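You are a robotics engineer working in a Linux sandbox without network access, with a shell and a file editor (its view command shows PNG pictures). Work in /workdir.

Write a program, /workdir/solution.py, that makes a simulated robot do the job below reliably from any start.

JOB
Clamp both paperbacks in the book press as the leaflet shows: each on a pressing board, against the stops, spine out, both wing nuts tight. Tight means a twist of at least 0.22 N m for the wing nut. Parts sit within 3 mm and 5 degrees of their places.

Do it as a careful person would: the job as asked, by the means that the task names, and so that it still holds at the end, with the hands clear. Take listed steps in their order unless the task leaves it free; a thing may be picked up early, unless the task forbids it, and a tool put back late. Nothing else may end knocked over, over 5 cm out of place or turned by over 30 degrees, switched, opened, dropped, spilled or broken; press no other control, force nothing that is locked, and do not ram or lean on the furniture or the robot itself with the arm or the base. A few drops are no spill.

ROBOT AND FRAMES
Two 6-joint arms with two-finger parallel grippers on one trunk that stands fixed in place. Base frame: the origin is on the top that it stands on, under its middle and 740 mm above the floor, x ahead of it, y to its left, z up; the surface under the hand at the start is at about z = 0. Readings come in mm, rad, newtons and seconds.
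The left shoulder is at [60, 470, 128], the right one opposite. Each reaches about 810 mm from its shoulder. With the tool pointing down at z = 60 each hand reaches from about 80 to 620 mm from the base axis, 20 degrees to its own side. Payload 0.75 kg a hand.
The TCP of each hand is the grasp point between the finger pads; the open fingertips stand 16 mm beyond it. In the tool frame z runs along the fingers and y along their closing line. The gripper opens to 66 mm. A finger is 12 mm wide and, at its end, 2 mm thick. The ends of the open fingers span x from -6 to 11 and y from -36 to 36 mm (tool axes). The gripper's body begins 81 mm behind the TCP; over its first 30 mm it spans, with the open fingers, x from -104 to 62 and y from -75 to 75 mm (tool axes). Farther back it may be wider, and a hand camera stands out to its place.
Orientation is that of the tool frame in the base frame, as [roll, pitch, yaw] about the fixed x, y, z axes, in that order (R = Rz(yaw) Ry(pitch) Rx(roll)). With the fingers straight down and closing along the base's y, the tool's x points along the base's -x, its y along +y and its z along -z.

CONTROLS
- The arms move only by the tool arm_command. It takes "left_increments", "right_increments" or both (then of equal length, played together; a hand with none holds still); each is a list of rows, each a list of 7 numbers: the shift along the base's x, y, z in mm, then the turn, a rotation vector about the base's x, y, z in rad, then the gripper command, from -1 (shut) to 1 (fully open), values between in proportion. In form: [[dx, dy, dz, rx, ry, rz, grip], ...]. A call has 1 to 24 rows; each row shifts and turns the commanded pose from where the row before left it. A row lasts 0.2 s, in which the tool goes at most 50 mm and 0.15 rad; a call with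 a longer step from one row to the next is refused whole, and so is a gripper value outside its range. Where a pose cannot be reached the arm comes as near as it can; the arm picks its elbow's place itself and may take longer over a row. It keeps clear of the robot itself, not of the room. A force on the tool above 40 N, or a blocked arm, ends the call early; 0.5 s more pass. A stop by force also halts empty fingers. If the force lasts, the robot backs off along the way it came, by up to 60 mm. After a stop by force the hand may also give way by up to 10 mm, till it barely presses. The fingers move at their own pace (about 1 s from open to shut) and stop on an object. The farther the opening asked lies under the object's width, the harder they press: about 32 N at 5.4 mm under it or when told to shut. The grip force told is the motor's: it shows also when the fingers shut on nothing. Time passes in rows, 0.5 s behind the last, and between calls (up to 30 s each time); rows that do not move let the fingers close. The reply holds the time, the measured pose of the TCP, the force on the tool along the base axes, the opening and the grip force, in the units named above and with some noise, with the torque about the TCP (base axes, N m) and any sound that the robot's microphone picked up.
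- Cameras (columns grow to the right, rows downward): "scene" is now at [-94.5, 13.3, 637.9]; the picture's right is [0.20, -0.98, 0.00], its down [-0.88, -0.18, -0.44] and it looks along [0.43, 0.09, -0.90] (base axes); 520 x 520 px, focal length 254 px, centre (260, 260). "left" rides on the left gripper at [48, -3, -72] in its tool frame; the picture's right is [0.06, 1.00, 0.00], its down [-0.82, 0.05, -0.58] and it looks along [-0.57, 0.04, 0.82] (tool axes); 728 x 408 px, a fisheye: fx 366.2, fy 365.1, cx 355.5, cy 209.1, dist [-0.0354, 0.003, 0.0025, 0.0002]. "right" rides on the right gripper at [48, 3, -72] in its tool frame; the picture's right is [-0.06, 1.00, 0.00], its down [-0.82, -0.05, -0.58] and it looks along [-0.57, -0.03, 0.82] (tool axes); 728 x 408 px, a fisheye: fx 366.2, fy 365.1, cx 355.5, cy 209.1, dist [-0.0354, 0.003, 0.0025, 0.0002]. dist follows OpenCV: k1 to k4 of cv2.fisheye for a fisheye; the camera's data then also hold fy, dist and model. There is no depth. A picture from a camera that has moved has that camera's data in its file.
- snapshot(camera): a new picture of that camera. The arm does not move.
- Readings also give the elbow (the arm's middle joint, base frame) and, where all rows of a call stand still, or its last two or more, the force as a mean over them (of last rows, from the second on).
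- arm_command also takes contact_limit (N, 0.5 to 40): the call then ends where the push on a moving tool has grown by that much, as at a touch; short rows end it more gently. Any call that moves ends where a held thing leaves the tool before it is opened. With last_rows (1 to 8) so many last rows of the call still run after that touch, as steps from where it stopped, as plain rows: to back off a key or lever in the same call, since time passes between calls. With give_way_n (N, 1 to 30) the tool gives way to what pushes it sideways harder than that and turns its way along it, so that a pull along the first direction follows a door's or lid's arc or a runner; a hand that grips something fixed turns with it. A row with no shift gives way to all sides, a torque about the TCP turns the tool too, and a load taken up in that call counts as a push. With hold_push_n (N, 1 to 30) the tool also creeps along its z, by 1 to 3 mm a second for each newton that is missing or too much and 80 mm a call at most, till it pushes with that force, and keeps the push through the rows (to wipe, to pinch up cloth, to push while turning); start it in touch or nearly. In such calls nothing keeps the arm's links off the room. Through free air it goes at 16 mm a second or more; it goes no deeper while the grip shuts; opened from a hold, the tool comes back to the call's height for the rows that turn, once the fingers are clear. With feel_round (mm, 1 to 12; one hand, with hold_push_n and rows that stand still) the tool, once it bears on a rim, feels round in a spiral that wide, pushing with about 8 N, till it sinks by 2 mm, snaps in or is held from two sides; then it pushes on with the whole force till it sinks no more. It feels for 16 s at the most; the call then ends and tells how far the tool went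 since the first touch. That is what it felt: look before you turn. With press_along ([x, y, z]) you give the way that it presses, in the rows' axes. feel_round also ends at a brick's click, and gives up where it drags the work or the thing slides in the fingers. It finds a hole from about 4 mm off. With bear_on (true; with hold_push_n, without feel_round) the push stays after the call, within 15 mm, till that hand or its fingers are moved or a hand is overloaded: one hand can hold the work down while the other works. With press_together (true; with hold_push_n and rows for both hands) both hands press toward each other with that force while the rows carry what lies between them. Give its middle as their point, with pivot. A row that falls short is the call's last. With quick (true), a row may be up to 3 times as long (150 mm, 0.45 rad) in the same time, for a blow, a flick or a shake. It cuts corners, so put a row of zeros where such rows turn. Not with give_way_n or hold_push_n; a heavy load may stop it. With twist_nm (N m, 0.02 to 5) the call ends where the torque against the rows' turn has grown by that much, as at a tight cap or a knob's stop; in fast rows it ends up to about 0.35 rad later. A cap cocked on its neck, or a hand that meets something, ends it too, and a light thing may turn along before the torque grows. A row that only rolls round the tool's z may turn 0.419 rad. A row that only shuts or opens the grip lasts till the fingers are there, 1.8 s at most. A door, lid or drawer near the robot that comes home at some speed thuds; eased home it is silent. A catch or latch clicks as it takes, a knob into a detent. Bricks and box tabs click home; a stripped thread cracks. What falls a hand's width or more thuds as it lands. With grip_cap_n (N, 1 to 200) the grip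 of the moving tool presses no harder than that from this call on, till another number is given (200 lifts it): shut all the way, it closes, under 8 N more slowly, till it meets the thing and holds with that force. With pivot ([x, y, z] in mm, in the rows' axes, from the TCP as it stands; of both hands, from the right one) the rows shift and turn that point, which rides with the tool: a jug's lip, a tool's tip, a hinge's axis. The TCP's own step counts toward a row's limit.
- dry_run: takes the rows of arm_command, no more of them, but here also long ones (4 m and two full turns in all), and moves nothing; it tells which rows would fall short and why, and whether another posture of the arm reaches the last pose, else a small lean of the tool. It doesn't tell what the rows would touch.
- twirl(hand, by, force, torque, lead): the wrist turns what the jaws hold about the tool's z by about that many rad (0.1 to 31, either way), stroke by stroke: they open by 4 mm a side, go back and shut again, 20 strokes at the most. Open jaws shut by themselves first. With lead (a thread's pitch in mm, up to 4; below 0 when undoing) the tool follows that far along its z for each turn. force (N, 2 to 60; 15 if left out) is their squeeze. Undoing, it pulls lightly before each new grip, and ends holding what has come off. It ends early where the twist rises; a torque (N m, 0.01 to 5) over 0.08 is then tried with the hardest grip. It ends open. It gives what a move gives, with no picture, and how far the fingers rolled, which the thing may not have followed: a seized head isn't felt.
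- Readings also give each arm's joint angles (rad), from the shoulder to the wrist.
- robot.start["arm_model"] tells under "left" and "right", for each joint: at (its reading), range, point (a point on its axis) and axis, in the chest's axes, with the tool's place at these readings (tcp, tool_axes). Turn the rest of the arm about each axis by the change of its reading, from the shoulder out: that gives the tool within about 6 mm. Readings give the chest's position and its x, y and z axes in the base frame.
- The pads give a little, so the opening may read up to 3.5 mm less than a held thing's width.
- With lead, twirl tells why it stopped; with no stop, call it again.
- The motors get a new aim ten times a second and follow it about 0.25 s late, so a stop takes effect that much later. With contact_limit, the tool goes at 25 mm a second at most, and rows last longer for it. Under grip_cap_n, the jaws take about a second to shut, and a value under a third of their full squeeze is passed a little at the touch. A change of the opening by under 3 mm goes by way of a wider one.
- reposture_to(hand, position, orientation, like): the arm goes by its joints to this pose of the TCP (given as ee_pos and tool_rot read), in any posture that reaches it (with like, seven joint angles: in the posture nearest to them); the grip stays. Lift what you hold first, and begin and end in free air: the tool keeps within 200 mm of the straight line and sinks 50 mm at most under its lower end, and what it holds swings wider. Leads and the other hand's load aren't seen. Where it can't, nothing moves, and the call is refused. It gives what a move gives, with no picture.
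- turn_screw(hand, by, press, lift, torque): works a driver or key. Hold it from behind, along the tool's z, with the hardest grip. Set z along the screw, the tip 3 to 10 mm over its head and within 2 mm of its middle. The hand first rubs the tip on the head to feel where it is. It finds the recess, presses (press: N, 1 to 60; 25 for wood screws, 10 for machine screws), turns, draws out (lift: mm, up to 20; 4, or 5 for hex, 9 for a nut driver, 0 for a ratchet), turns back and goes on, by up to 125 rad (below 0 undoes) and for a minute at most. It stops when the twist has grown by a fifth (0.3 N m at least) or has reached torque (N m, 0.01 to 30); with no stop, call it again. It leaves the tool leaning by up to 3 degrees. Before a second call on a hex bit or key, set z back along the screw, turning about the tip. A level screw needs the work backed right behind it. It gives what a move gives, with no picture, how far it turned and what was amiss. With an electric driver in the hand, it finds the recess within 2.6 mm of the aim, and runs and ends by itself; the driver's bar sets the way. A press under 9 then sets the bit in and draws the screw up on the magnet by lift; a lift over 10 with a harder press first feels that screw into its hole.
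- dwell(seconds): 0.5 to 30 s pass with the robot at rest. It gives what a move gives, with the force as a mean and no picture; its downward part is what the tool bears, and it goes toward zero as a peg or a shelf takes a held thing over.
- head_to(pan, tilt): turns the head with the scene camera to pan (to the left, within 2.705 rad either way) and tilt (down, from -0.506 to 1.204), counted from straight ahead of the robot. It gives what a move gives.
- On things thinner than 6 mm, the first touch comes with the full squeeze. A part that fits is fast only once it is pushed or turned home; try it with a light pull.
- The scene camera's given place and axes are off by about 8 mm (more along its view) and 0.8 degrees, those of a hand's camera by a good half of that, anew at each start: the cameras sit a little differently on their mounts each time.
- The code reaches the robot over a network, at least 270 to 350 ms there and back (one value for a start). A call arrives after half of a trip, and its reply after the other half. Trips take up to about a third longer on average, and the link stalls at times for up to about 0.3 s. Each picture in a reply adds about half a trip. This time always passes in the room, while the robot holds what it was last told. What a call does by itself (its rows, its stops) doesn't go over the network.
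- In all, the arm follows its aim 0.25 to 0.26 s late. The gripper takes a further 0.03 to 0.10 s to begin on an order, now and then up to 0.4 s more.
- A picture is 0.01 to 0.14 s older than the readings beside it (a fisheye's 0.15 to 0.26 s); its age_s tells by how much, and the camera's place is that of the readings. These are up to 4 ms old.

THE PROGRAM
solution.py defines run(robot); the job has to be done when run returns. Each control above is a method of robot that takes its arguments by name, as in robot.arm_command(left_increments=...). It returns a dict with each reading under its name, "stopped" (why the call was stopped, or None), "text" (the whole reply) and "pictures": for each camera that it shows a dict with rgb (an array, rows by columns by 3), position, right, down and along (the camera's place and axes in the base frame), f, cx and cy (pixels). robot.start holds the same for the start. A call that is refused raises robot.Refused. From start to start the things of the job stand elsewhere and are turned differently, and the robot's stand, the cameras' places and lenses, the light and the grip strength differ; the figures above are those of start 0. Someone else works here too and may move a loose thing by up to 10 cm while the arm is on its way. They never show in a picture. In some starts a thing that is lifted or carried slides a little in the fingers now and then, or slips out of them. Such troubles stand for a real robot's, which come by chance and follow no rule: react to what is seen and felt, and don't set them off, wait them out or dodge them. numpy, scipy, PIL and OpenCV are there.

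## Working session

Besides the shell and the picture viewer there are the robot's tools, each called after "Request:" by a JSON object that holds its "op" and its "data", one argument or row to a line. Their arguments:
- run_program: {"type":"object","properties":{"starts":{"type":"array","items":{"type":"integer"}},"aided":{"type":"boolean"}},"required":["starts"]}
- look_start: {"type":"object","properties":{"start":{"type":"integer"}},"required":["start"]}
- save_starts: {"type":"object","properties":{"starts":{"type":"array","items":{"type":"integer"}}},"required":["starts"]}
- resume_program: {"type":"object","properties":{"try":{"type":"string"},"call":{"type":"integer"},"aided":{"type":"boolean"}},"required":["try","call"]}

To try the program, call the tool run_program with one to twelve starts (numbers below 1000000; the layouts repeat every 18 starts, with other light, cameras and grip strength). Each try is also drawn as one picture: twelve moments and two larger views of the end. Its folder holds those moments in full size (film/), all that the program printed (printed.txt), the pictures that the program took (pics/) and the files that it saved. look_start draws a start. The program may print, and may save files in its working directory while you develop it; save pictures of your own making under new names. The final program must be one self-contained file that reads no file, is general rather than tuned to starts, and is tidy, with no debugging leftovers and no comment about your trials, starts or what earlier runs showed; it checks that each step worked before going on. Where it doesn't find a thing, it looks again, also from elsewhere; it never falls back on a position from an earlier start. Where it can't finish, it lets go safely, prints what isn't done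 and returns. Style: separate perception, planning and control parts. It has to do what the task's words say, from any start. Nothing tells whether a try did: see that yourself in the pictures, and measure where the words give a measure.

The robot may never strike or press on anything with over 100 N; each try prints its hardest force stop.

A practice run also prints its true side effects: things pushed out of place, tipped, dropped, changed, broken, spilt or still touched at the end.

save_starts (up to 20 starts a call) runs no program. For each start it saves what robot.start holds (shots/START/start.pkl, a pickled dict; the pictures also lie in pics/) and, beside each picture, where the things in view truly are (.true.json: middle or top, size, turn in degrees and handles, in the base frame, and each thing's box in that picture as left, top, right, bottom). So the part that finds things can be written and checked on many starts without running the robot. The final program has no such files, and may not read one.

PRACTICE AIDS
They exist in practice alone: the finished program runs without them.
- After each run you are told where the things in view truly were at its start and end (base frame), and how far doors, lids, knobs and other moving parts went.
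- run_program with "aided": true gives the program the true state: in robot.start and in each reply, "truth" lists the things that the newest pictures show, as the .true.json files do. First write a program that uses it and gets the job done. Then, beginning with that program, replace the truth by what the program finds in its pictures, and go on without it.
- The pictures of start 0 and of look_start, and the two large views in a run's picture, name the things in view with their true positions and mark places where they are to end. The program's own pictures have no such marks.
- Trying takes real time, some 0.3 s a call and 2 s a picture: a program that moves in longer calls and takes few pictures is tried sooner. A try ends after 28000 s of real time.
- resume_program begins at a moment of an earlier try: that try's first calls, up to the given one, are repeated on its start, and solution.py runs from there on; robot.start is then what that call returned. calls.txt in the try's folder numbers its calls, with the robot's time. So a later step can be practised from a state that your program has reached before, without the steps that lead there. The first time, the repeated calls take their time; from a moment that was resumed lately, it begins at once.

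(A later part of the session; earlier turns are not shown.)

```bash
cd /workdir && cat src/i_plan.py src/f_drive.py src/h_hand.py
```

```text
# ============================================================================
# Planning: which hand takes a thing how, and where it hands the thing over
# ============================================================================

# A thing's poses that one grasp has to serve, the first being where it rests
Stop = collections.namedtuple("Stop", "poses cost")
Leg = collections.namedtuple("Leg", "hand grasp stop final")

# Turning a nut with the fingertips: their gap, the roll before they meet the wings, and the wrist's range
STROKE_GAP, FREE_ROLL, ROLL_END = 24.0, 52 * DEG, 2.9


def stop_at(pose, cost=0.0, rise=40.0):
    return Stop(np.array([pose, shift(rise / 2 * Z) @ pose, shift(rise * Z) @ pose]), cost)


def nearer_hand(point):
    return HANDS[int(point[1] < 0)]


def lowest(shape, pose):
    return carry(pose, shape.hull)[:, 2].min()


class Planner:
    """Chooses hands, grasps and places by reach and by room."""

    LOW_THINGS, REGRASP = 36.0, 7.0
    BODY = np.array([(62, 22, -62), (-104, 30, -81), (40, 75, -81), (-40, 75, -81)])

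    def __init__(self, world, router):
        self.world, self.router = world, router

    def strain(self, hand, tools):
        """How awkward these tool poses are; infinite where the arm can't take them."""
        joints, spare = self.world.joints_for(hand, tools.reshape(-1, 4, 4))
        up, height = tools[..., 2, :3].reshape(-1, 3), tools[..., 2, 3].ravel()
        body = height + (up[:, [0, 2]] @ self.BODY[:, [0, 2]].T - np.abs(up[:, 1:2]) * self.BODY[:, 1]).min(1)
        room = self.world.drives[hand].arm.room(joints)
        cost = np.maximum(60 - spare, 0) / 10 + 5 * np.maximum(0.35 - room, 0) + np.arccos(np.clip(-up[:, 2], -1, 1))
        cost += np.maximum(np.abs(joints[:, 3]) - 1, 0) + np.maximum(70 - body, 0) / 20
        return np.where(self.router.allows(hand, joints, spare) & (body > self.LOW_THINGS), cost, np.inf).reshape(tools.shape[:-2])

    def roomy(self, hand, tools, gap, but=(), margin=3.0):
        """Whether the hand and its forearm keep off the things at all these tool poses."""
        obstacles = self.router.obstacles(but)
        return all(self.router.room(self.router.limbs(hand, joints, gap), obstacles, -margin - 3) > margin
                   for joints in self.world.joints_for(hand, tools)[0])

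    def choose(self, options, but=(), gap=66.0, margin=3.0):
        """Of (cost, hand, tool poses) the cheapest that can be done, as (hand, tool poses)."""
        options = [(cost + self.strain(hand, np.array(tools)).max(), hand, tools) for cost, hand, tools in options]
        for cost, hand, tools in sorted(options, key=lambda option: option[0]):
            if np.isfinite(cost) and self.roomy(hand, tools, gap, but, margin):
                return hand, tools
        return None, None

    def viewpoint(self, hand, point, distance, unlike=()):
        """A tool pose from which the hand's camera looks at a point, near the present one or unlike others."""
        options, now = [], self.world.tool(hand)
        for heading, lean in itertools.product(np.arange(0, 360, 30) * DEG, np.array([0, 20, 35]) * DEG):
            tool = turn(heading * Z) @ turn(lean * Y) @ pointing(0 * Z, Y, -Z)
            tool = shift(point - carry(tool @ MOUNTS[hand], distance * Z)) @ tool
            turns = [separation(tool, other)[1] for other in unlike]
            options.append((-3 * min(*turns, 1.6) if turns else 2 * separation(tool, now)[1], hand, [tool]))
        _, tools = self.choose(options, margin=25.0)
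        return tools and tools[0]

    def turner(self, nut):
        """The hand that can roll right round with its fingertips at a nut, and its lean as a rotation vector."""
        leans = [0 * Z] + [lean * DEG * np.array([np.cos(heading), np.sin(heading), 0])
                           for lean in range(4, 33, 4) for heading in np.arange(0, 360, 15) * DEG]
        options = []
        for hand, lean in itertools.product(HANDS, leans):
            tool = between_wings(self.world.pose(nut), lean)
            rolls = np.linspace(-ROLL_END, ROLL_END, 12) - self.world.joints_for(hand, tool)[0][5]
            options.append((60 * lean @ lean, hand, [tool @ turn(roll * Z) for roll in rolls]))
        hand, tools = self.choose(options, [nut], STROKE_GAP)
        return hand, hand and angle_between(tools[0][:3, 2], -Z) * unit(np.cross(tools[0][:3, 2], Z))

    def free_places(self, thing, bare):
        """Stops on the bare table where a thing may be set down."""
        places = np.array(list(itertools.product(range(-20, 500, 30), range(-300, 301, 30), [0])))
        stops = []
        for rest, yaw in itertools.product(thing.rests, np.arange(0, 360, 30) * DEG):
            pose = turn(yaw * Z) @ rest
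            footprint = carry(pose, thing.shape.hull) * (1, 1, 0)
            stops += [stop_at(shift(place) @ pose, self.REGRASP) for place in places[bare(places[:, None] + footprint).all(1)]]
        return stops

    def next_leg(self, thing, targets, between=()):
        """The first leg of the cheapest way that takes a thing to one of the targets, by way of other places if need be."""
        pose, holder = self.world.pose(thing), self.world.holder(thing)
        ways = [(hand, grasp) for hand in HANDS for grasp in thing.grasps]
        if holder:
            tool = inverse(self.world.values[thing])
            alike = min(range(len(ways)), key=lambda i: np.dot((1, 60), separation(ways[i][1].pose, tool)))
            ways.append((holder, ways[alike][1]._replace(pose=tool)))
        stops = [stop_at(pose), *targets, *between]
        final = np.isin(np.arange(len(stops)), np.arange(len(targets)) + 1)
        poses, costs = np.array([stop.poses for stop in stops]), np.array([stop.cost for stop in stops])
        floors = np.array([min(lowest(thing.shape, stop.poses[0]), 12) for stop in stops])
        table = np.zeros((len(stops), len(ways)))
        for i, (hand, grasp) in enumerate(ways):
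            tools = np.concatenate([poses @ grasp.pose, poses[:, :1] @ grasp.pose @ shift(-30 * Z)], axis=1)
            strain = self.strain(hand, tools).max(1)
            tips = tools[:, 0, 2, 3] + (tools[:, 0, 2, :3] @ FINGER_ENDS.T).min(1)
            as_held = bool(holder) and i == len(ways) - 1
            allowed = ((tips > floors - 2.5) | as_held) & (final | (strain < 4.5) | (np.arange(len(stops)) == 0))
            table[:, i] = np.where(allowed, strain + grasp.cost / 2, np.inf)
        if holder:
            table[0] = [np.inf] * (len(ways) - 1) + [0]
        for _ in range(400):
            chain = self.cheapest(table, costs, final)
            if chain is None:
                break
            tight = [(stop, way) for stop, way in chain
                     if not (holder and stop == 0)
                     and not self.serves(thing, stops[stop], *ways[way], -0.5 if final[stop] or stop == 0 else 12.0)]
            if not tight:
                return Leg(*ways[chain[0][1]], stops[chain[1][0]], final[chain[1][0]])
            for stop, way in tight:
                table[stop, way] = np.inf
        return None

    def serves(self, thing, stop, hand, grasp, margin):
        """Whether there is room for a grasp at a stop."""
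        return self.roomy(hand, stop.poses @ grasp.pose, grasp.opening, [thing], margin)

    @staticmethod
    def cheapest(table, costs, final):
        """The cheapest chain of (stop, way) pairs from stop 0 to a final stop."""
        to_go = np.where(final, costs, np.inf)
        for _ in range(2):
            held = (table + to_go[:, None]).min(0)
            to_go = np.where(final, costs, costs + (table + held).min(1))
            to_go[0] = np.inf
        stop, chain = 0, []
        while not final[stop]:
            held = (table + to_go[:, None]).min(0)
            way = (table[stop] + held).argmin()
            if not np.isfinite(table[stop, way] + held[way]):
                return None
            chain += [(stop, way), ((table[:, way] + to_go).argmin(), way)]
            stop = chain[-1][0]
        return chain


def plate_stops(press, height):
    """A board or the platen at its height in the press, either way round, and over the studs."""
    return [Stop(np.array([press @ flat(0, 0, level, yaw) for level in (height + over, STUD_TOP, STUD_TOP + 12)]), cost)
            for yaw in (0, np.pi) for over, cost in ((6, 0.0), (12, 3 * Planner.REGRASP))]


def wiggle(size):
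    """Shifts and turns that rub a plate's two holes round on the studs."""
    k = np.arange(1, 23)
    sizes = size * np.interp(k, (0, 4, 10, 19, 22), (0, 0, 1, 1, 0))
    return np.column_stack([0.8 * sizes * np.cos(1.05 * k), sizes * np.sin(1.05 * k), sizes * np.sin(0.65 * k) / 130])


def guesses():
    """Shifts and turns at which to try a plate on the studs, the likeliest first."""
    steps = sorted(itertools.product((0, -1, 1), repeat=3), key=lambda step: np.abs(step).sum())
    return np.array([steps[0], *steps[:15]]) * (2.4, 2.4, DEG)


BOOK_SHORT, BOOK_RETREAT = 25.0, 34.0


def book_tilted(book, height, tilt):
    """In the press's frame: a book that stands on its fore edge, short of the stops, with the spine raised."""
    return turn(-tilt * X, np.array([0, STOP_Y - BOOK_SHORT, height])) @ shift(-BOOK_SHORT * Y) @ book_seat(book, height)


def book_seat(book, height):
    return shift(0, STOP_Y - BOOK_WIDTH / 2, height + book.shape.bounds[1, 2])


def book_stops(press, book, height):
    """A tilted book on its board, and where the hand would have it with the spine let down and in drawing back."""
    stops = []
    for tilt in np.array([30, 37, 44, 51, 58]) * DEG:
        tilted, spine = book_tilted(book, height, tilt), -BOOK_WIDTH / 2 * Y
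        lowered = shift(carry(book_tilted(book, height, 0) - tilted, spine) - 6 * Y) @ tilted @ shift(17 * Z)
        stops.append(Stop(press @ np.array([tilted, lowered, lowered @ shift(-BOOK_RETREAT * Y)]), abs(tilt - 37 * DEG) * 6))
    return stops


def pushes(book, seat, short):
    """Ways to push a book's spine with both fingertips, from so far short of its seat till it is there."""
    options = []
    for hand, lean in itertools.product(HANDS, np.array([0, 10, 22, 35, 50, 60]) * DEG):
        tool = turn(lean * X) @ pointing(0 * Z, -X, -Z)
        bulge = (book.shape.bounds[1, 2] + 2) * max(np.tan(FINGER_TAPER - lean), 0)
        tool = shift((0, -BOOK_WIDTH / 2 - bulge, -2) - carry(tool, FINGER_ENDS[0])) @ tool
        options.append((4 * abs(lean - 22 * DEG), hand, [seat @ shift(y * Y) @ tool for y in (0, -short)]))
    return options


def strokes(book, pose):
    """Ways to set the shut fingertips on the cover of a book that lies at this pose."""
    options = []
    for hand, heading, lean in itertools.product(HANDS, np.arange(0, 360, 45) * DEG, np.array([-30, -15, 0, 15, 30]) * DEG):
        tool = turn(heading * Z) @ turn(lean * Y) @ pointing(0 * Z, Y, -Z)
        tip = min(carry(tool, FINGER_ENDS), key=lambda point: point[2])
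        tool = shift(carry(pose, 10 * Y) + book.shape.bounds[1, 2] * Z - tip) @ tool
        options.append((abs(lean), hand, [tool, shift(55 * Z) @ tool]))
    return options


def on_stud(side, level, yaw=0.0):
    return flat(side * STUD_X, 0, level, yaw)


def nut_stops(press, sides):
    """A nut on one of these studs at any turn: where its thread starts, and over the stud."""
    return [Stop(press @ np.array([on_stud(side, level, yaw) for level in (THREAD_START, STUD_TOP + 8, STUD_TOP + 24)]), 0.0)
            for side in sides for yaw in np.arange(0, 360, 15) * DEG]


def between_wings(nut, lean):
    """The tool pose with the fingertips on either side of a nut's hub, leaning by a rotation vector."""
    height = 11 + 9 * np.linalg.norm(lean)
    return shift(carry(nut, height * Z)) @ turn(lean) @ flat(0, 0, FINGERTIP, yaw_of(nut)) @ pointing(0 * Z, Y, -Z)


# ============================================================================
# Control: one arm's motion
# ============================================================================

class Trouble(Exception):
    """A step didn't work out."""


def require(condition, complaint):
    if not condition:
        raise Trouble(complaint)


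class Link:
    """The robot with its newest readings."""

    def __init__(self, robot):
        self.robot, self.readings = robot, dict(robot.start)

    def call(self, control, **arguments):
        try:
            reply = getattr(self.robot, control)(**arguments)
        except self.robot.Refused as refusal:
            raise Trouble(f"{control} was refused: {refusal}") from refusal
        self.readings.update(reply)
        return reply


class Drive:
    """Moves an arm's joint readings along paths, leading each joint by its friction and its load."""

    BAND = np.array([1.3, 12.5, 4.5, 0.8, 3.5, 2.8]) / 1000
    NOTCH = np.array([0.9, 1.0, 1.2, 1.8, 1.8, 1.8]) / 1000
    STIFFNESS = np.array([400, 380, 400, 150, 150, 60]) * 1000.0
    OPEN = 66.0

    def __init__(self, link, hand):
        self.link, self.hand = link, hand
        self.arm = Kinematics(link.readings["arm_model"][hand], link.readings["chest position"])
        self.aim, self.sag, self.lead = self.joints, np.zeros(6), np.zeros(6)
        self.opening, self.anchored = self.OPEN, False

    def read(self, name):
        return np.array(self.link.readings[f"{self.hand}_{name}"])

    @property
    def joints(self):
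        return self.read("joint angles")[self.arm.used] * self.arm.signs

    @property
    def gap(self):
        return float(self.read("finger_gap"))

    def anchor(self):
        """Makes the commanded pose a known one again, as it isn't at first and after a stop."""
        if not self.anchored:
            self.anchored, aim = True, self.joints + self.sag
            pose, like = self.arm.tool(aim), self.read("joint angles").tolist()
            self.link.call("reposture_to", hand=self.hand, position=pose[:3, 3].tolist(), like=like,
                           orientation=Rotation.from_matrix(pose[:3, :3]).as_euler("xyz").tolist())
            self.aim, self.lead = aim, np.zeros(6)

    def send(self, steps, **options):
        """Plays rows of shifts and turns; returns why they were stopped, if they were."""
        grip = float(np.clip(2 * self.opening / self.OPEN - 1, -1, 1))
        rows = [[*map(float, step), grip] for step in steps]
        for first in range(0, len(rows), 24):
            reply = self.link.call("arm_command", **{f"{self.hand}_increments": rows[first:first + 24]}, **options)
            if reply["stopped"]:
                self.aim, self.lead, self.anchored = self.joints, np.zeros(6), False
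                return reply["stopped"]
        return None

    def open_to(self, opening):
        if opening != self.opening:
            self.opening = opening
            self.send(np.zeros((1, 6)))

    def roll(self, angle, pace=0.4, **options):
        """Turns the last joint alone, clockwise as seen from behind the tool."""
        count, axis = int(abs(angle) / pace) + 1, self.arm.tool(self.aim)[:3, 2]
        self.aim = self.aim + angle * np.eye(6)[5]
        return self.send([np.r_[0 * Z, axis * angle / count]] * count + [np.zeros(6)] * 2, **options)

    @property
    def twist(self):
        """The torque that the last joint gives, clockwise as seen from behind the tool."""
        return float(-self.read("torque") @ self.arm.tool(self.joints)[:3, 2])

    def follow(self, path, touching=False, push=(0, 0, 0), rest=1, **options):
        """Passes through these joint readings, one to a row, while a push of the tool (N) builds up.

        In touch with something, a lag isn't taken for sag.
        """
        start = previous = self.joints
        pose, steps, plain = self.arm.tool(self.aim), [], self.aim - self.lead
        side = np.clip((plain - start - self.sag) / self.BAND, -1, 1)
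        needed = np.abs(np.array(path) - start).max(0) > self.NOTCH
        lead = np.r_[push, np.cross(pose[:3, 3], push)] @ self.arm.screws(start) / self.STIFFNESS
        for joints, fresh in zip(path, np.minimum(np.arange(1, len(path) + 1) / min(len(path), 4), 1)):
            side = np.clip(side + 2 * (joints - previous) / self.NOTCH, -1, 1)
            self.aim = np.where(needed, joints + self.sag + side * self.BAND, plain) + fresh * lead + (1 - fresh) * self.lead
            previous, before, pose = joints, pose, self.arm.tool(self.aim)
            step = np.concatenate([pose[:3, 3] - before[:3, 3], rotation_of(pose @ inverse(before))])
            parts = int(max(np.linalg.norm(step[:3]) / 49, np.linalg.norm(step[3:]) / 0.149)) + 1
            steps += [step / parts] * parts
        self.lead = lead
        stopped = self.send(steps + [np.zeros(6)] * rest, **options)
        if not touching and not stopped:
            lag = self.aim - self.joints
            slid = np.abs(self.joints - start) > 3 * self.NOTCH
            self.sag = np.where(slid, lag - side * self.BAND, np.clip(self.sag, lag - self.BAND, lag + self.BAND))
        return stopped


class Hand:
    """Moves a tool to true poses."""

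    def __init__(self, name, world, router):
        self.name, self.world, self.router, self.drive = name, world, router, world.drives[name]

    @property
    def pose(self):
        return self.world.tool(self.name)

    @property
    def home(self):
        shoulder = self.drive.arm.shoulder
        return pointing((shoulder[0] + 210, 1.06 * shoulder[1], 300), Y, -Z)

    def paced(self, leg, pace):
        """A leg as rows of at most so many mm, that begin and end softly."""
        tools = [self.drive.arm.tool(joints) for joints in leg]
        gaps = np.array([separation(a, b) for a, b in zip(tools, tools[1:])])
        efforts = np.maximum.reduce([gaps[:, 0], 280 * gaps[:, 1], 260 * np.abs(np.diff(leg, axis=0)).max(1)])
        along = np.append(0, np.cumsum(efforts + 1e-9))
        count = int(np.ceil(along[-1] / pace)) + 2 * (along[-1] > 12)
        speeds = np.minimum(np.minimum(np.arange(count), np.arange(count)[::-1]) + 1, 3)
        marks = along[-1] * np.cumsum(speeds) / speeds.sum()
        return list(np.column_stack([np.interp(marks, along, column) for column in np.transpose(leg)]))

    def holding_at(self, pose):
        """The tool pose that brings the held thing to this pose."""
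        return pose @ inverse(self.world.values[self.world.held(self.name)])

    def go(self, path, **options):
        """Follows joint readings; goes on after an alarm about a lost load if the fingers still have it."""
        gap, load = self.drive.gap, self.world.held(self.name)
        stopped = self.drive.follow(path, **options)
        if stopped and "left the tool" in stopped and abs(self.drive.gap - gap) < 2:
            nearest = np.abs(np.array(path) - self.drive.joints).max(1).argmin()
            stopped = self.drive.follow(path[nearest:], **options)
        if load and (stopped or options.get("touching")):
            self.world.doubt(load, spread((0.8, 0.2, 0.8), (0.4, 2, 0.4), inverse(self.world.values[load])))
        require(not stopped, f"the {self.name} hand was {stopped}")

    def travel(self, goal):
        """Goes to a pose in free air, or as near as the arm reaches, round what is in the way."""
        self.drive.anchor()
        legs = self.router.route(self.name, self.router.drawn_in(self.name, goal))
        require(legs, f"the {self.name} hand has no free way")
        self.go([row for leg in legs for row in self.paced(leg, 24.0 if self.world.held(self.name) else 34.0)], rest=2)

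    def park(self):
        if separation(self.pose, self.home)[0] > 40:
            self.travel(self.home)

    def glide(self, *goals, pace=12.0, **options):
        """Goes along straight lines."""
        poses = [self.pose, *goals]
        path = np.vstack([self.router.line(self.name, a, b) for a, b in zip(poses, poses[1:])])
        require(np.abs(np.diff(path, axis=0)).max() < 0.3, f"the {self.name} arm can't follow the line")
        self.go(self.paced(path, pace), **options)

    def trace(self, poses, **options):
        """Passes through tool poses, one to a row, in touch with something."""
        self.go(self.world.joints_for(self.name, poses)[0], touching=True, **options)

    def settle(self, goal, within=0.8, tries=4, lever=100.0):
        """Goes to a pose and corrects till it is off by no more than this sideways."""
        for _ in range(tries):
            off = goal[:3, 3] - self.pose[:3, 3]
            if max(np.hypot(*off[:2]), abs(off[2]) / 1.5, lever * separation(goal, self.pose)[1]) < within:
                break
            self.glide(goal, pace=8.0)

    def withdraw(self, distance):
        self.glide(self.router.drawn_in(self.name, self.pose @ shift(-distance * Z)))

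    def lift(self, height, **options):
        self.glide(self.router.drawn_in(self.name, shift(height * Z) @ self.pose), **options)
```

```bash
cd /workdir && cat src/j_skills.py src/e2_eyes.py src/e_world.py
```

```text
# ============================================================================
# Control: finding, taking and setting down things
# ============================================================================

class Handler:
    """Knows the things on the table and gets any of them into a hand that can put it in its place."""

    def __init__(self, robot):
        self.link = Link(robot)
        self.world = World({hand: Drive(self.link, hand) for hand in HANDS})
        self.eyes, self.router = Eyes(self.link, self.world), Router(self.world)
        self.planner = Planner(self.world, self.router)
        self.hands = {hand: Hand(hand, self.world, self.router) for hand in HANDS}
        self.press, self.leaflet = Thing("press", press_shape(), [shift(0, 0, 0)]), Thing("leaflet", leaflet_shape())
        self.boards, self.nuts = [make_board(), make_board()], [make_nut(), make_nut()]
        self.books, self.platen = [make_book("green"), make_book("pink")], make_platen()
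        self.kinds = [[self.press], self.boards, self.books[:1], self.books[1:], [self.platen], self.nuts]
        self.rack, self.grasps = Thing("parts holder", rack_shape()), {}

    @property
    def stack(self):
        """The press and what lies in it."""
        return [self.press] + [thing for thing, carrier in self.world.carrier.items() if carrier is self.press]

    @property
    def stack_top(self):
        return BED + sum(PLATEN_THICK if thing is self.platen else np.ptp(thing.shape.bounds[:, 2])
                         for thing in self.stack[1:] if thing not in self.nuts)

    def kind_of(self, thing):
        return next(kind for kind in self.kinds if thing in kind)

    def middle_of(self, thing):
        return carry(self.world.pose(thing), thing.shape.bounds.mean(0))

    def use(self, name):
        """Gives a hand the room to work in."""
        self.hands[HANDS[name == "left"]].park()
        return self.hands[name]

    def park(self):
        for hand in self.hands.values():
            hand.park()

    def scan(self, pan=0.0, tilt=1.0):
        """Brings all loose things up to date from a scene picture, with the hands out of the way."""
        world = self.world
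        self.park()
        self.link.call("head_to", pan=pan, tilt=tilt)
        picture = self.eyes.picture("scene")
        for kind in self.kinds:
            for thing in kind:
                loose = thing in world.values and thing not in world.carrier
                if loose and not self.eyes.see(picture, thing) and thing not in (self.press, *self.nuts):
                    world.forget(thing)
            self.eyes.find(picture, kind)
        if self.rack not in world.values and all(book in world.values for book in self.books):
            rack = rack_under(*map(world.pose, self.books))
            if rack is not None:
                world.place(self.rack, rack, (12, 12, 0.5), (0.2, 0.2, 3))
                self.eyes.see(picture, self.rack, roving=False)
        leaflet = find_leaflet(picture, world.camera("scene", picture))
        if leaflet is not None:
            world.place(self.leaflet, leaflet, 10, 3)
        return picture

    def search(self, thing):
        """Looks round with the head, then with the hands, till the thing is known."""
        known, kind = self.world.values, self.kind_of(thing)
        for pan, tilt in ((0.0, 1.0), (0.5, 1.0), (-0.5, 1.0), (0.0, 1.2)):
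            if thing not in known:
                self.eyes.find(self.scan(pan, tilt), kind, [self.stack_top])
            if self.eyes.vague(thing):
                self.examine(kind, self.middle_of(thing), 200)
        places = [np.array([x, y, 0]) for x, y in itertools.product((400, 200, 560), (-280, -80, 120, 340))]
        for place in [self.middle_of(self.press)] * 2 + places if self.press in known else places:
            if thing not in known:
                self.examine(kind, place, 330, [self.world.tool(nearer_hand(place))])
        require(thing in known, f"the {thing.name} isn't to be seen")

    def examine(self, kind, point, distance, unlike=()):
        """Looks for things of a kind with a hand's camera, in place of any vague idea of them."""
        name = nearer_hand(point)
        if self.view(name, point, distance, unlike):
            for thing in filter(self.eyes.vague, kind):
                self.world.forget(thing)
            self.eyes.find(self.eyes.picture(name), kind, [4.0, 22.0, BED, self.stack_top])

    def view(self, name, point, distance, unlike=()):
        """Aims a hand's camera at a point, if it can."""
        tool = self.planner.viewpoint(name, point, distance, unlike)
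        if tool is not None:
            hand = self.use(name)
            hand.travel(tool)
            hand.drive.open_to(Drive.OPEN)
        return tool is not None

    def inspect(self, hand, thing):
        """Makes sure of where a thing is, from elsewhere if need be; tells whether the first look did."""
        views = []
        for name in (hand.name, hand.name, *HANDS):
            if views and not self.view(name, self.middle_of(thing), 230, views):
                continue
            if self.eyes.look(name, thing, besides=[other for other in self.stack if other is not thing]):
                return not views
            views.append(self.world.tool(name))
        self.world.forget(thing)
        raise Trouble(f"the {thing.name} isn't where it was put")

    def calibrate(self):
        """Finds each arm's and camera's errors by looking at the press from several sides."""
        world, press = self.world, self.press
        for name in HANDS:
            self.eyes.check_fingers(name)
        self.search(press)
        world.place(press, levelled(world.pose(press), 0), (30, 30, 0.4), (0.15, 0.15, 5))
        for name in HANDS:
            views, seen = [], 0
            for thing in [press, self.platen, *self.boards, press] * 2:
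                while seen < 4 and thing in world.values and self.view(name, self.middle_of(thing), 290, views):
                    views.append(world.tool(name))
                    if not self.eyes.look(name, thing):
                        break
                    seen += 1
            require(seen, f"the {name} hand's camera sees nothing that it knows")

    def fetch(self, thing, targets):
        """Takes a thing so that a hand can bring it to one of the targets; returns the hand and that target."""
        for _ in range(8):
            self.search(thing)
            leg = self.planner.next_leg(thing, targets())
            if leg is None:
                places = self.free_places(thing)
                self.search(thing)
                leg = self.planner.next_leg(thing, targets(), places)
            if leg is None and not self.world.holder(thing):
                self.world.forget(thing)
            require(leg, f"no hand can bring the {thing.name} to its place")
            hand = self.use(leg.hand)
            if self.world.holder(thing) or self.take(hand, thing, leg.grasp):
                if leg.final:
                    return hand, leg.stop.poses[0]
                self.set_down(hand, leg.stop.poses[0])
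        raise Trouble(f"the {thing.name} doesn't stay where it was")

    def free_places(self, thing):
        """Where a thing may stand for a while: on the bare table, and a nut also on the platen's handle."""
        places = self.planner.free_places(thing, self.eyes.bare_table(self.scan()))
        if self.world.holder(thing):
            places += [stop_at(shift(8 * Z) @ place.poses[0], 2 * Planner.REGRASP) for place in places]
        if thing in self.nuts and self.platen in self.stack:
            handle = self.world.pose(self.platen)
            places += [stop_at(handle @ flat(x, 0, HANDLE_TOP, yaw), 2 * Planner.REGRASP, 24)
                       for x in (-35, 0, 35) for yaw in np.arange(0, 360, 15) * DEG]
        return places

    def take(self, hand, thing, grasp):
        """Grasps a thing and lifts it, unless it is in the press; gives up if it isn't where the grasp was planned."""
        world, planned, stowed = self.world, self.world.pose(thing), thing in self.stack
        beside = [self.rack] * (thing in self.nuts and self.rack in world.values)
        for back in (110, 45, 24):
            tool = world.pose(thing) @ grasp.pose @ shift(-back * Z)
            if back > 30:
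                hand.travel(tool)
            else:
                hand.settle(tool, 2.0, 2)
            hand.drive.open_to(grasp.opening)
            picture = self.eyes.picture(hand.name)
            if not self.eyes.see(picture, thing):
                world.forget(thing)
                self.eyes.find(picture, self.kind_of(thing))
                return False
            for other in beside:
                self.eyes.see(picture, other, roving=False)
            distance, angle = separation(planned, world.pose(thing))
            if distance > 35 or angle > 0.35 or not self.planner.serves(thing, stop_at(world.pose(thing)), hand.name, grasp, -2.0):
                return False
        hand.settle(world.pose(thing) @ grasp.pose, 1.2, 3)
        hand.drive.open_to(0)
        require(abs(hand.drive.gap - grasp.width + 1) < 3.5, f"the fingers missed the {thing.name}")
        in_tool = inverse(hand.pose) @ world.pose(thing)
        in_tool = shift(-carry(in_tool, grasp.pose[:3, 3])[1] * Y) @ in_tool
        world.place(thing, in_tool, 1.5, 2.0, hand.name)
        self.grasps[hand.name] = grasp
        if not stowed:
            hand.lift(40, pace=8.0)
        self.check_hold(hand)
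        return True

    def has_hold(self, hand):
        return hand.drive.gap > self.grasps[hand.name].width - 5

    def check_hold(self, hand, besides=()):
        """Makes sure that a hand still has its thing, and sees how it lies in the fingers."""
        thing = self.world.held(hand.name)
        require(self.has_hold(hand), f"the {thing.name} slipped out")
        self.eyes.look(hand.name, thing, besides=besides)

    def set_down(self, hand, pose):
        """Stands the held thing on what is below this pose."""
        hand.travel(hand.holding_at(shift(40 * Z) @ pose))
        self.check_hold(hand)
        hand.settle(hand.holding_at(shift(8 * Z) @ pose), 1.5, 3)
        hand.glide(hand.holding_at(shift(-1.5 * Z) @ pose), pace=3.0, touching=True)
        thing = self.let_go(hand)
        self.world.place(thing, shift(*(self.world.pose(thing) - pose)[:2, 3], 0) @ pose, (2, 2, 0.7), (0.7, 0.7, 3))
        hand.withdraw(40)
        if not self.eyes.look(hand.name, thing):
            self.world.forget(thing)

    def let_go(self, hand):
        thing = self.world.held(hand.name)
        self.world.place(thing, self.world.pose(thing), 3, 3)
        hand.drive.open_to(self.grasps[hand.name].opening)
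        return thing


class Eyes:
    """Takes pictures and keeps the world's estimate up with them."""

    def __init__(self, link, world):
        self.link, self.world, self.pixels = link, world, {}
        pictures = link.readings["pictures"]
        self.white = {name: table_colour(data["rgb"]) for name, data in pictures.items()}

    def picture(self, name, mask=True):
        picture = Picture(self.link.call("snapshot", camera=name)["pictures"][name], self.white[name])
        picture.name = name
        if mask and name in HANDS:
            for side in (-1, 1):
                corners = on_finger(FINGER, self.world.drives[name].gap, side)
                picture.cover(carry(inverse(self.world.values[name, "mount"]), corners))
        return picture

    def screens(self, picture, but=()):
        """What may hide a thing from the camera, with poses in the camera's frame."""
        world = self.world
        solids = [(thing.shape, world.pose(thing)) for thing in world.things if thing not in but]
        solids += [(hand_shape(round(drive.gap)), world.tool(hand)) for hand, drive in world.drives.items() if hand != picture.name]
        camera = inverse(world.camera(picture.name, picture))
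        return [(shape, camera @ pose) for shape, pose in solids]

    def check_fingers(self, hand):
        """Finds where the camera sits on a hand from the outline of the open fingers."""
        picture = self.picture(hand, mask=False)
        expected, rates = self.world.relation(hand, picture, hand)
        doubt = 2 * rates @ self.world.covariance @ rates.T + spread(0.3, 0.2)
        fit = match(picture, fingers_shape(self.world.drives[hand].gap), expected, doubt)
        if fit.share > 0.7:
            self.world.absorb(fit, hand, picture, hand)
        return fit.share > 0.7

    def taken(self, thing, pose, sight=0 * Z):
        """Whether another thing of the same kind is at this pose, or a loose one on this line of sight through it."""
        middle = thing.shape.bounds.mean(0)
        for other in self.world.things:
            if other is not thing and other.name == thing.name:
                off = carry(pose - self.world.pose(other), middle)
                off -= (other not in self.world.carrier) * (off @ sight) * sight
                if np.linalg.norm(off) < 25 or clearance(thing.shape, pose, other.shape, self.world.pose(other)) < -2:
                    return True
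        return False

    def see(self, picture, thing, roving=True):
        """Looks for a thing about where it should be; if roving, also where it may have got to."""
        world, screens = self.world, self.screens(picture, [thing])
        expected, rates = relation = world.relation(picture.name, picture, thing)
        doubt = 2 * rates @ world.covariance @ rates.T + spread(0.5, 0.4)
        if world.holder(thing):
            leeway = spread((4, 1, 4), (2, 10, 2), inverse(world.values[thing]))
        elif thing in world.carrier:
            leeway = world.upright(thing, (6, 6, 4), (3, 3, 4))
        else:
            leeway = world.upright(thing, (40, 40, 4), (2.5, 2.5, 15))
        fit = match(picture, thing.shape, expected, doubt, screens)
        if roving and (fit.share < 0.75 or not fit.good):
            wider = match(picture, thing.shape, expected, doubt + leeway, screens)
            if wider.good and wider.support > max(fit.support + 12, 10):
                fit = wider
        if not fit.good or self.taken(thing, world.camera(picture.name, picture) @ fit.pose):
            return None
        if world.weigh(fit, relation)[2] > 25:
            if not roving or fit.support < 10:
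                return None
            world.doubt(thing, leeway)
        world.absorb(fit, picture.name, picture, thing)
        return fit

    def look(self, name, *things, besides=()):
        """Takes a picture and tells whether the things are all seen in it; others are used if they show."""
        picture = self.picture(name)
        seen = [self.see(picture, thing) for thing in things]
        for thing in besides:
            self.see(picture, thing, roving=False)
        return all(seen)

    def find(self, picture, things, floors=(10.0,)):
        """Searches the whole picture for things of one kind that aren't known, resting at about these heights."""
        world, missing = self.world, [thing for thing in things if thing not in self.world.values]
        if not missing:
            return
        camera, shape, screens = world.camera(picture.name, picture), things[0].shape, self.screens(picture)
        rests = [shift(floor * Z) @ rest for floor in floors for rest in things[0].rests]
        solids = [(other.shape, world.pose(other)) for other in world.things if other.rests]
        for fit in discover(picture, camera, shape, rests, screens):
            middle = carry(fit.pose, shape.bounds.mean(0))
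            plain = fit.good and fit.share >= 0.7 and fit.count >= 40
            if not missing or not plain or self.taken(missing[0], camera @ fit.pose, camera[:3, :3] @ unit(middle)):
                continue
            if all(clearance(shape, camera @ fit.pose, *solid) > -7 for solid in solids):
                thing, pose = missing.pop(0), title_first(picture, fit.pose) if shape.colour in BOOK_THICK else fit.pose
                world.place(thing, camera @ pose, (40, 40, 11), (3, 3, 10))
                world.absorb(Fit(picture, shape, pose, pose, spread(8, 4), screens), picture.name, picture, thing)
                self.pixels[thing] = picture.focal[0] * np.ptp(shape.bounds[:, 0]) / np.linalg.norm(middle)

    def vague(self, thing):
        """Whether a loose thing was too small, where it was found, to tell how it lies."""
        return thing in self.world.values and thing not in self.world.carrier and self.pixels[thing] < 32

    def bare_table(self, picture):
        """A test of where this scene picture shows nothing but the table, with room round it."""
        bare = cv2.medianBlur(np.uint8(picture.tint("table") > 0.3), 3)
        bare, camera = np.float32(cv2.erode(bare, np.ones((15, 15)))), inverse(self.world.camera("scene", picture))
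        return lambda points: picture.sample(bare, picture.project(carry(camera, points))) > 0.5


# ============================================================================
# Perception: one estimate of the things and of the arms' and cameras' errors
# ============================================================================

class World:
    """A Kalman filter over poses. Each error is a twist in the frame of its own pose.

    A hand's true pose is that of its joint readings plus constant offsets, moved by
    a slack that changes as the arm moves. The pose of a thing that a hand or the press
    carries is kept in the carrier's frame.
    """

    SLACK = spread(0.9, 0.22)
    PICTURE = spread(0.15, 0.12)

    def __init__(self, drives):
        self.drives, self.values, self.slots, self.covariance = drives, {}, {}, np.zeros((0, 0))
        self.carrier, self.last = {}, {}
        self.put("scene", np.eye(4), spread((8, 8, 14), 0.9))
        for hand, drive in drives.items():
            self.put((hand, "offsets"), np.zeros(6), np.diag(np.array([0.8, 1.0, 1.2, 2.2, 2.0, 3.0]) * DEG) ** 2)
            self.put((hand, "slack"), np.eye(4), self.SLACK)
            self.put((hand, "mount"), MOUNTS[hand], spread(4.5, 0.5))
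            self.last[hand] = drive.arm.tool(drive.joints)

    @property
    def things(self):
        return [key for key in self.values if isinstance(key, Thing)]

    def put(self, key, value, covariance):
        """Sets a value afresh, with no ties to the others."""
        if key not in self.slots:
            self.slots[key] = slice(len(self.covariance), len(self.covariance) + 6)
            self.covariance = np.pad(self.covariance, (0, 6))
        slot = self.slots[key]
        self.covariance[slot] = self.covariance[:, slot] = 0
        self.values[key], self.covariance[slot, slot] = value, covariance

    def doubt(self, key, covariance):
        self.covariance[self.slots[key], self.slots[key]] += covariance

    def upright(self, thing, mm, degrees):
        """A covariance along and about the base's axes at a thing's middle, in the thing's frame."""
        pose = self.pose(thing)
        return spread(mm, degrees, inverse(pose) @ shift(carry(pose, thing.shape.bounds.mean(0))))

    def catch_up(self):
        """Lets the slack of each hand fade and renew with the way that it has gone."""
        for hand, drive in self.drives.items():
            now, key = drive.arm.tool(drive.joints), (hand, "slack")
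            distance, angle = separation(now, self.last[hand])
            kept = np.exp(-distance / 120 - angle / 0.6)
            self.values[key], self.last[hand] = from_twist(kept * to_twist(self.values[key])), now
            self.covariance[self.slots[key]] *= kept
            self.covariance[:, self.slots[key]] *= kept
            self.doubt(key, (1 - kept ** 2) * self.SLACK + (distance > 0) * spread(0.25, 0.05))

    def tool(self, hand):
        self.catch_up()
        drive = self.drives[hand]
        return drive.arm.tool(drive.joints + self.values[hand, "offsets"]) @ self.values[hand, "slack"]

    def joints_for(self, hand, poses):
        """The joint readings at which the tool truly has these poses, and the reach left over."""
        joints, spare = self.drives[hand].arm.solve(np.asarray(poses) @ inverse(self.values[hand, "slack"]))
        return joints - self.values[hand, "offsets"], spare

    def pose(self, thing):
        """Where a thing, or the tool of a named hand, is in the base frame."""
        if thing in HANDS:
            return self.tool(thing)
        return self.pose(self.carrier[thing]) @ self.values[thing] if thing in self.carrier else self.values[thing]

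    def held(self, hand):
        return next((thing for thing, carrier in self.carrier.items() if carrier == hand), None)

    def holder(self, thing):
        return self.carrier[thing] if self.carrier.get(thing) in HANDS else None

    def place(self, thing, pose, mm, degrees, carrier=None):
        """Takes a thing to be at a pose in the base frame, or in that of its carrier."""
        self.carrier.pop(thing, None)
        if carrier:
            self.carrier[thing] = carrier
        self.put(thing, pose, np.zeros((6, 6)))
        self.doubt(thing, self.upright(thing, mm, degrees))

    def forget(self, thing):
        self.carrier.pop(thing, None)
        self.values.pop(thing, None)

    def effect(self, key, pose):
        """How the errors move a pose whose own error has this key, as base-frame twists."""
        rates = np.zeros((6, len(self.covariance)))
        rates[:, self.slots[key]] = adjoint(pose)
        return rates

    def effects(self, thing):
        """How all errors move a thing or a named hand's tool."""
        if thing in HANDS:
            drive, rates = self.drives[thing], self.effect((thing, "slack"), self.tool(thing))
            rates[:, self.slots[thing, "offsets"]] = drive.arm.screws(drive.joints + self.values[thing, "offsets"])
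            return rates
        return self.effect(thing, self.pose(thing)) + (self.effects(self.carrier[thing]) if thing in self.carrier else 0)

    def camera(self, name, picture):
        if name == "scene":
            return picture.given_pose @ self.values[name]
        return self.tool(name) @ self.values[name, "mount"]

    def relation(self, name, picture, thing):
        """A thing's pose in a camera's frame, and how the errors move it in its own frame."""
        camera, pose = self.camera(name, picture), self.pose(thing)
        rates = self.effect(name, camera) if name == "scene" else self.effect((name, "mount"), camera) + self.effects(name)
        return inverse(camera) @ pose, adjoint(inverse(pose)) @ (self.effects(thing) - rates)

    def weigh(self, fit, relation):
        """The fit's pull on the errors, its gain, and how unlikely it is."""
        expected, rates = relation
        prior = rates @ self.covariance @ rates.T + self.PICTURE
        gain = np.linalg.inv(np.eye(6) + fit.information @ prior)
        pull = gain @ (fit.information @ to_twist(inverse(expected) @ fit.pose) + fit.gradient)
        return pull, gain @ fit.information, pull @ prior @ pull

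    def absorb(self, fit, name, picture, thing):
        """Takes in the fit of a thing, or of a named hand's fingers."""
        total = np.zeros(len(self.covariance))
        for _ in range(3):
            expected, rates = self.relation(name, picture, thing)
            pull, gain, _ = self.weigh(fit, (expected, rates))
            step = self.covariance @ rates.T @ (pull + gain @ rates @ total) - total
            total += step
            for key, value in self.values.items():
                part = step[self.slots[key]]
                self.values[key] = value + part if value.ndim == 1 else value @ from_twist(part)
        shared = self.covariance @ rates.T
        self.covariance -= shared @ gain @ shared.T
        self.covariance = (self.covariance + self.covariance.T) / 2
```

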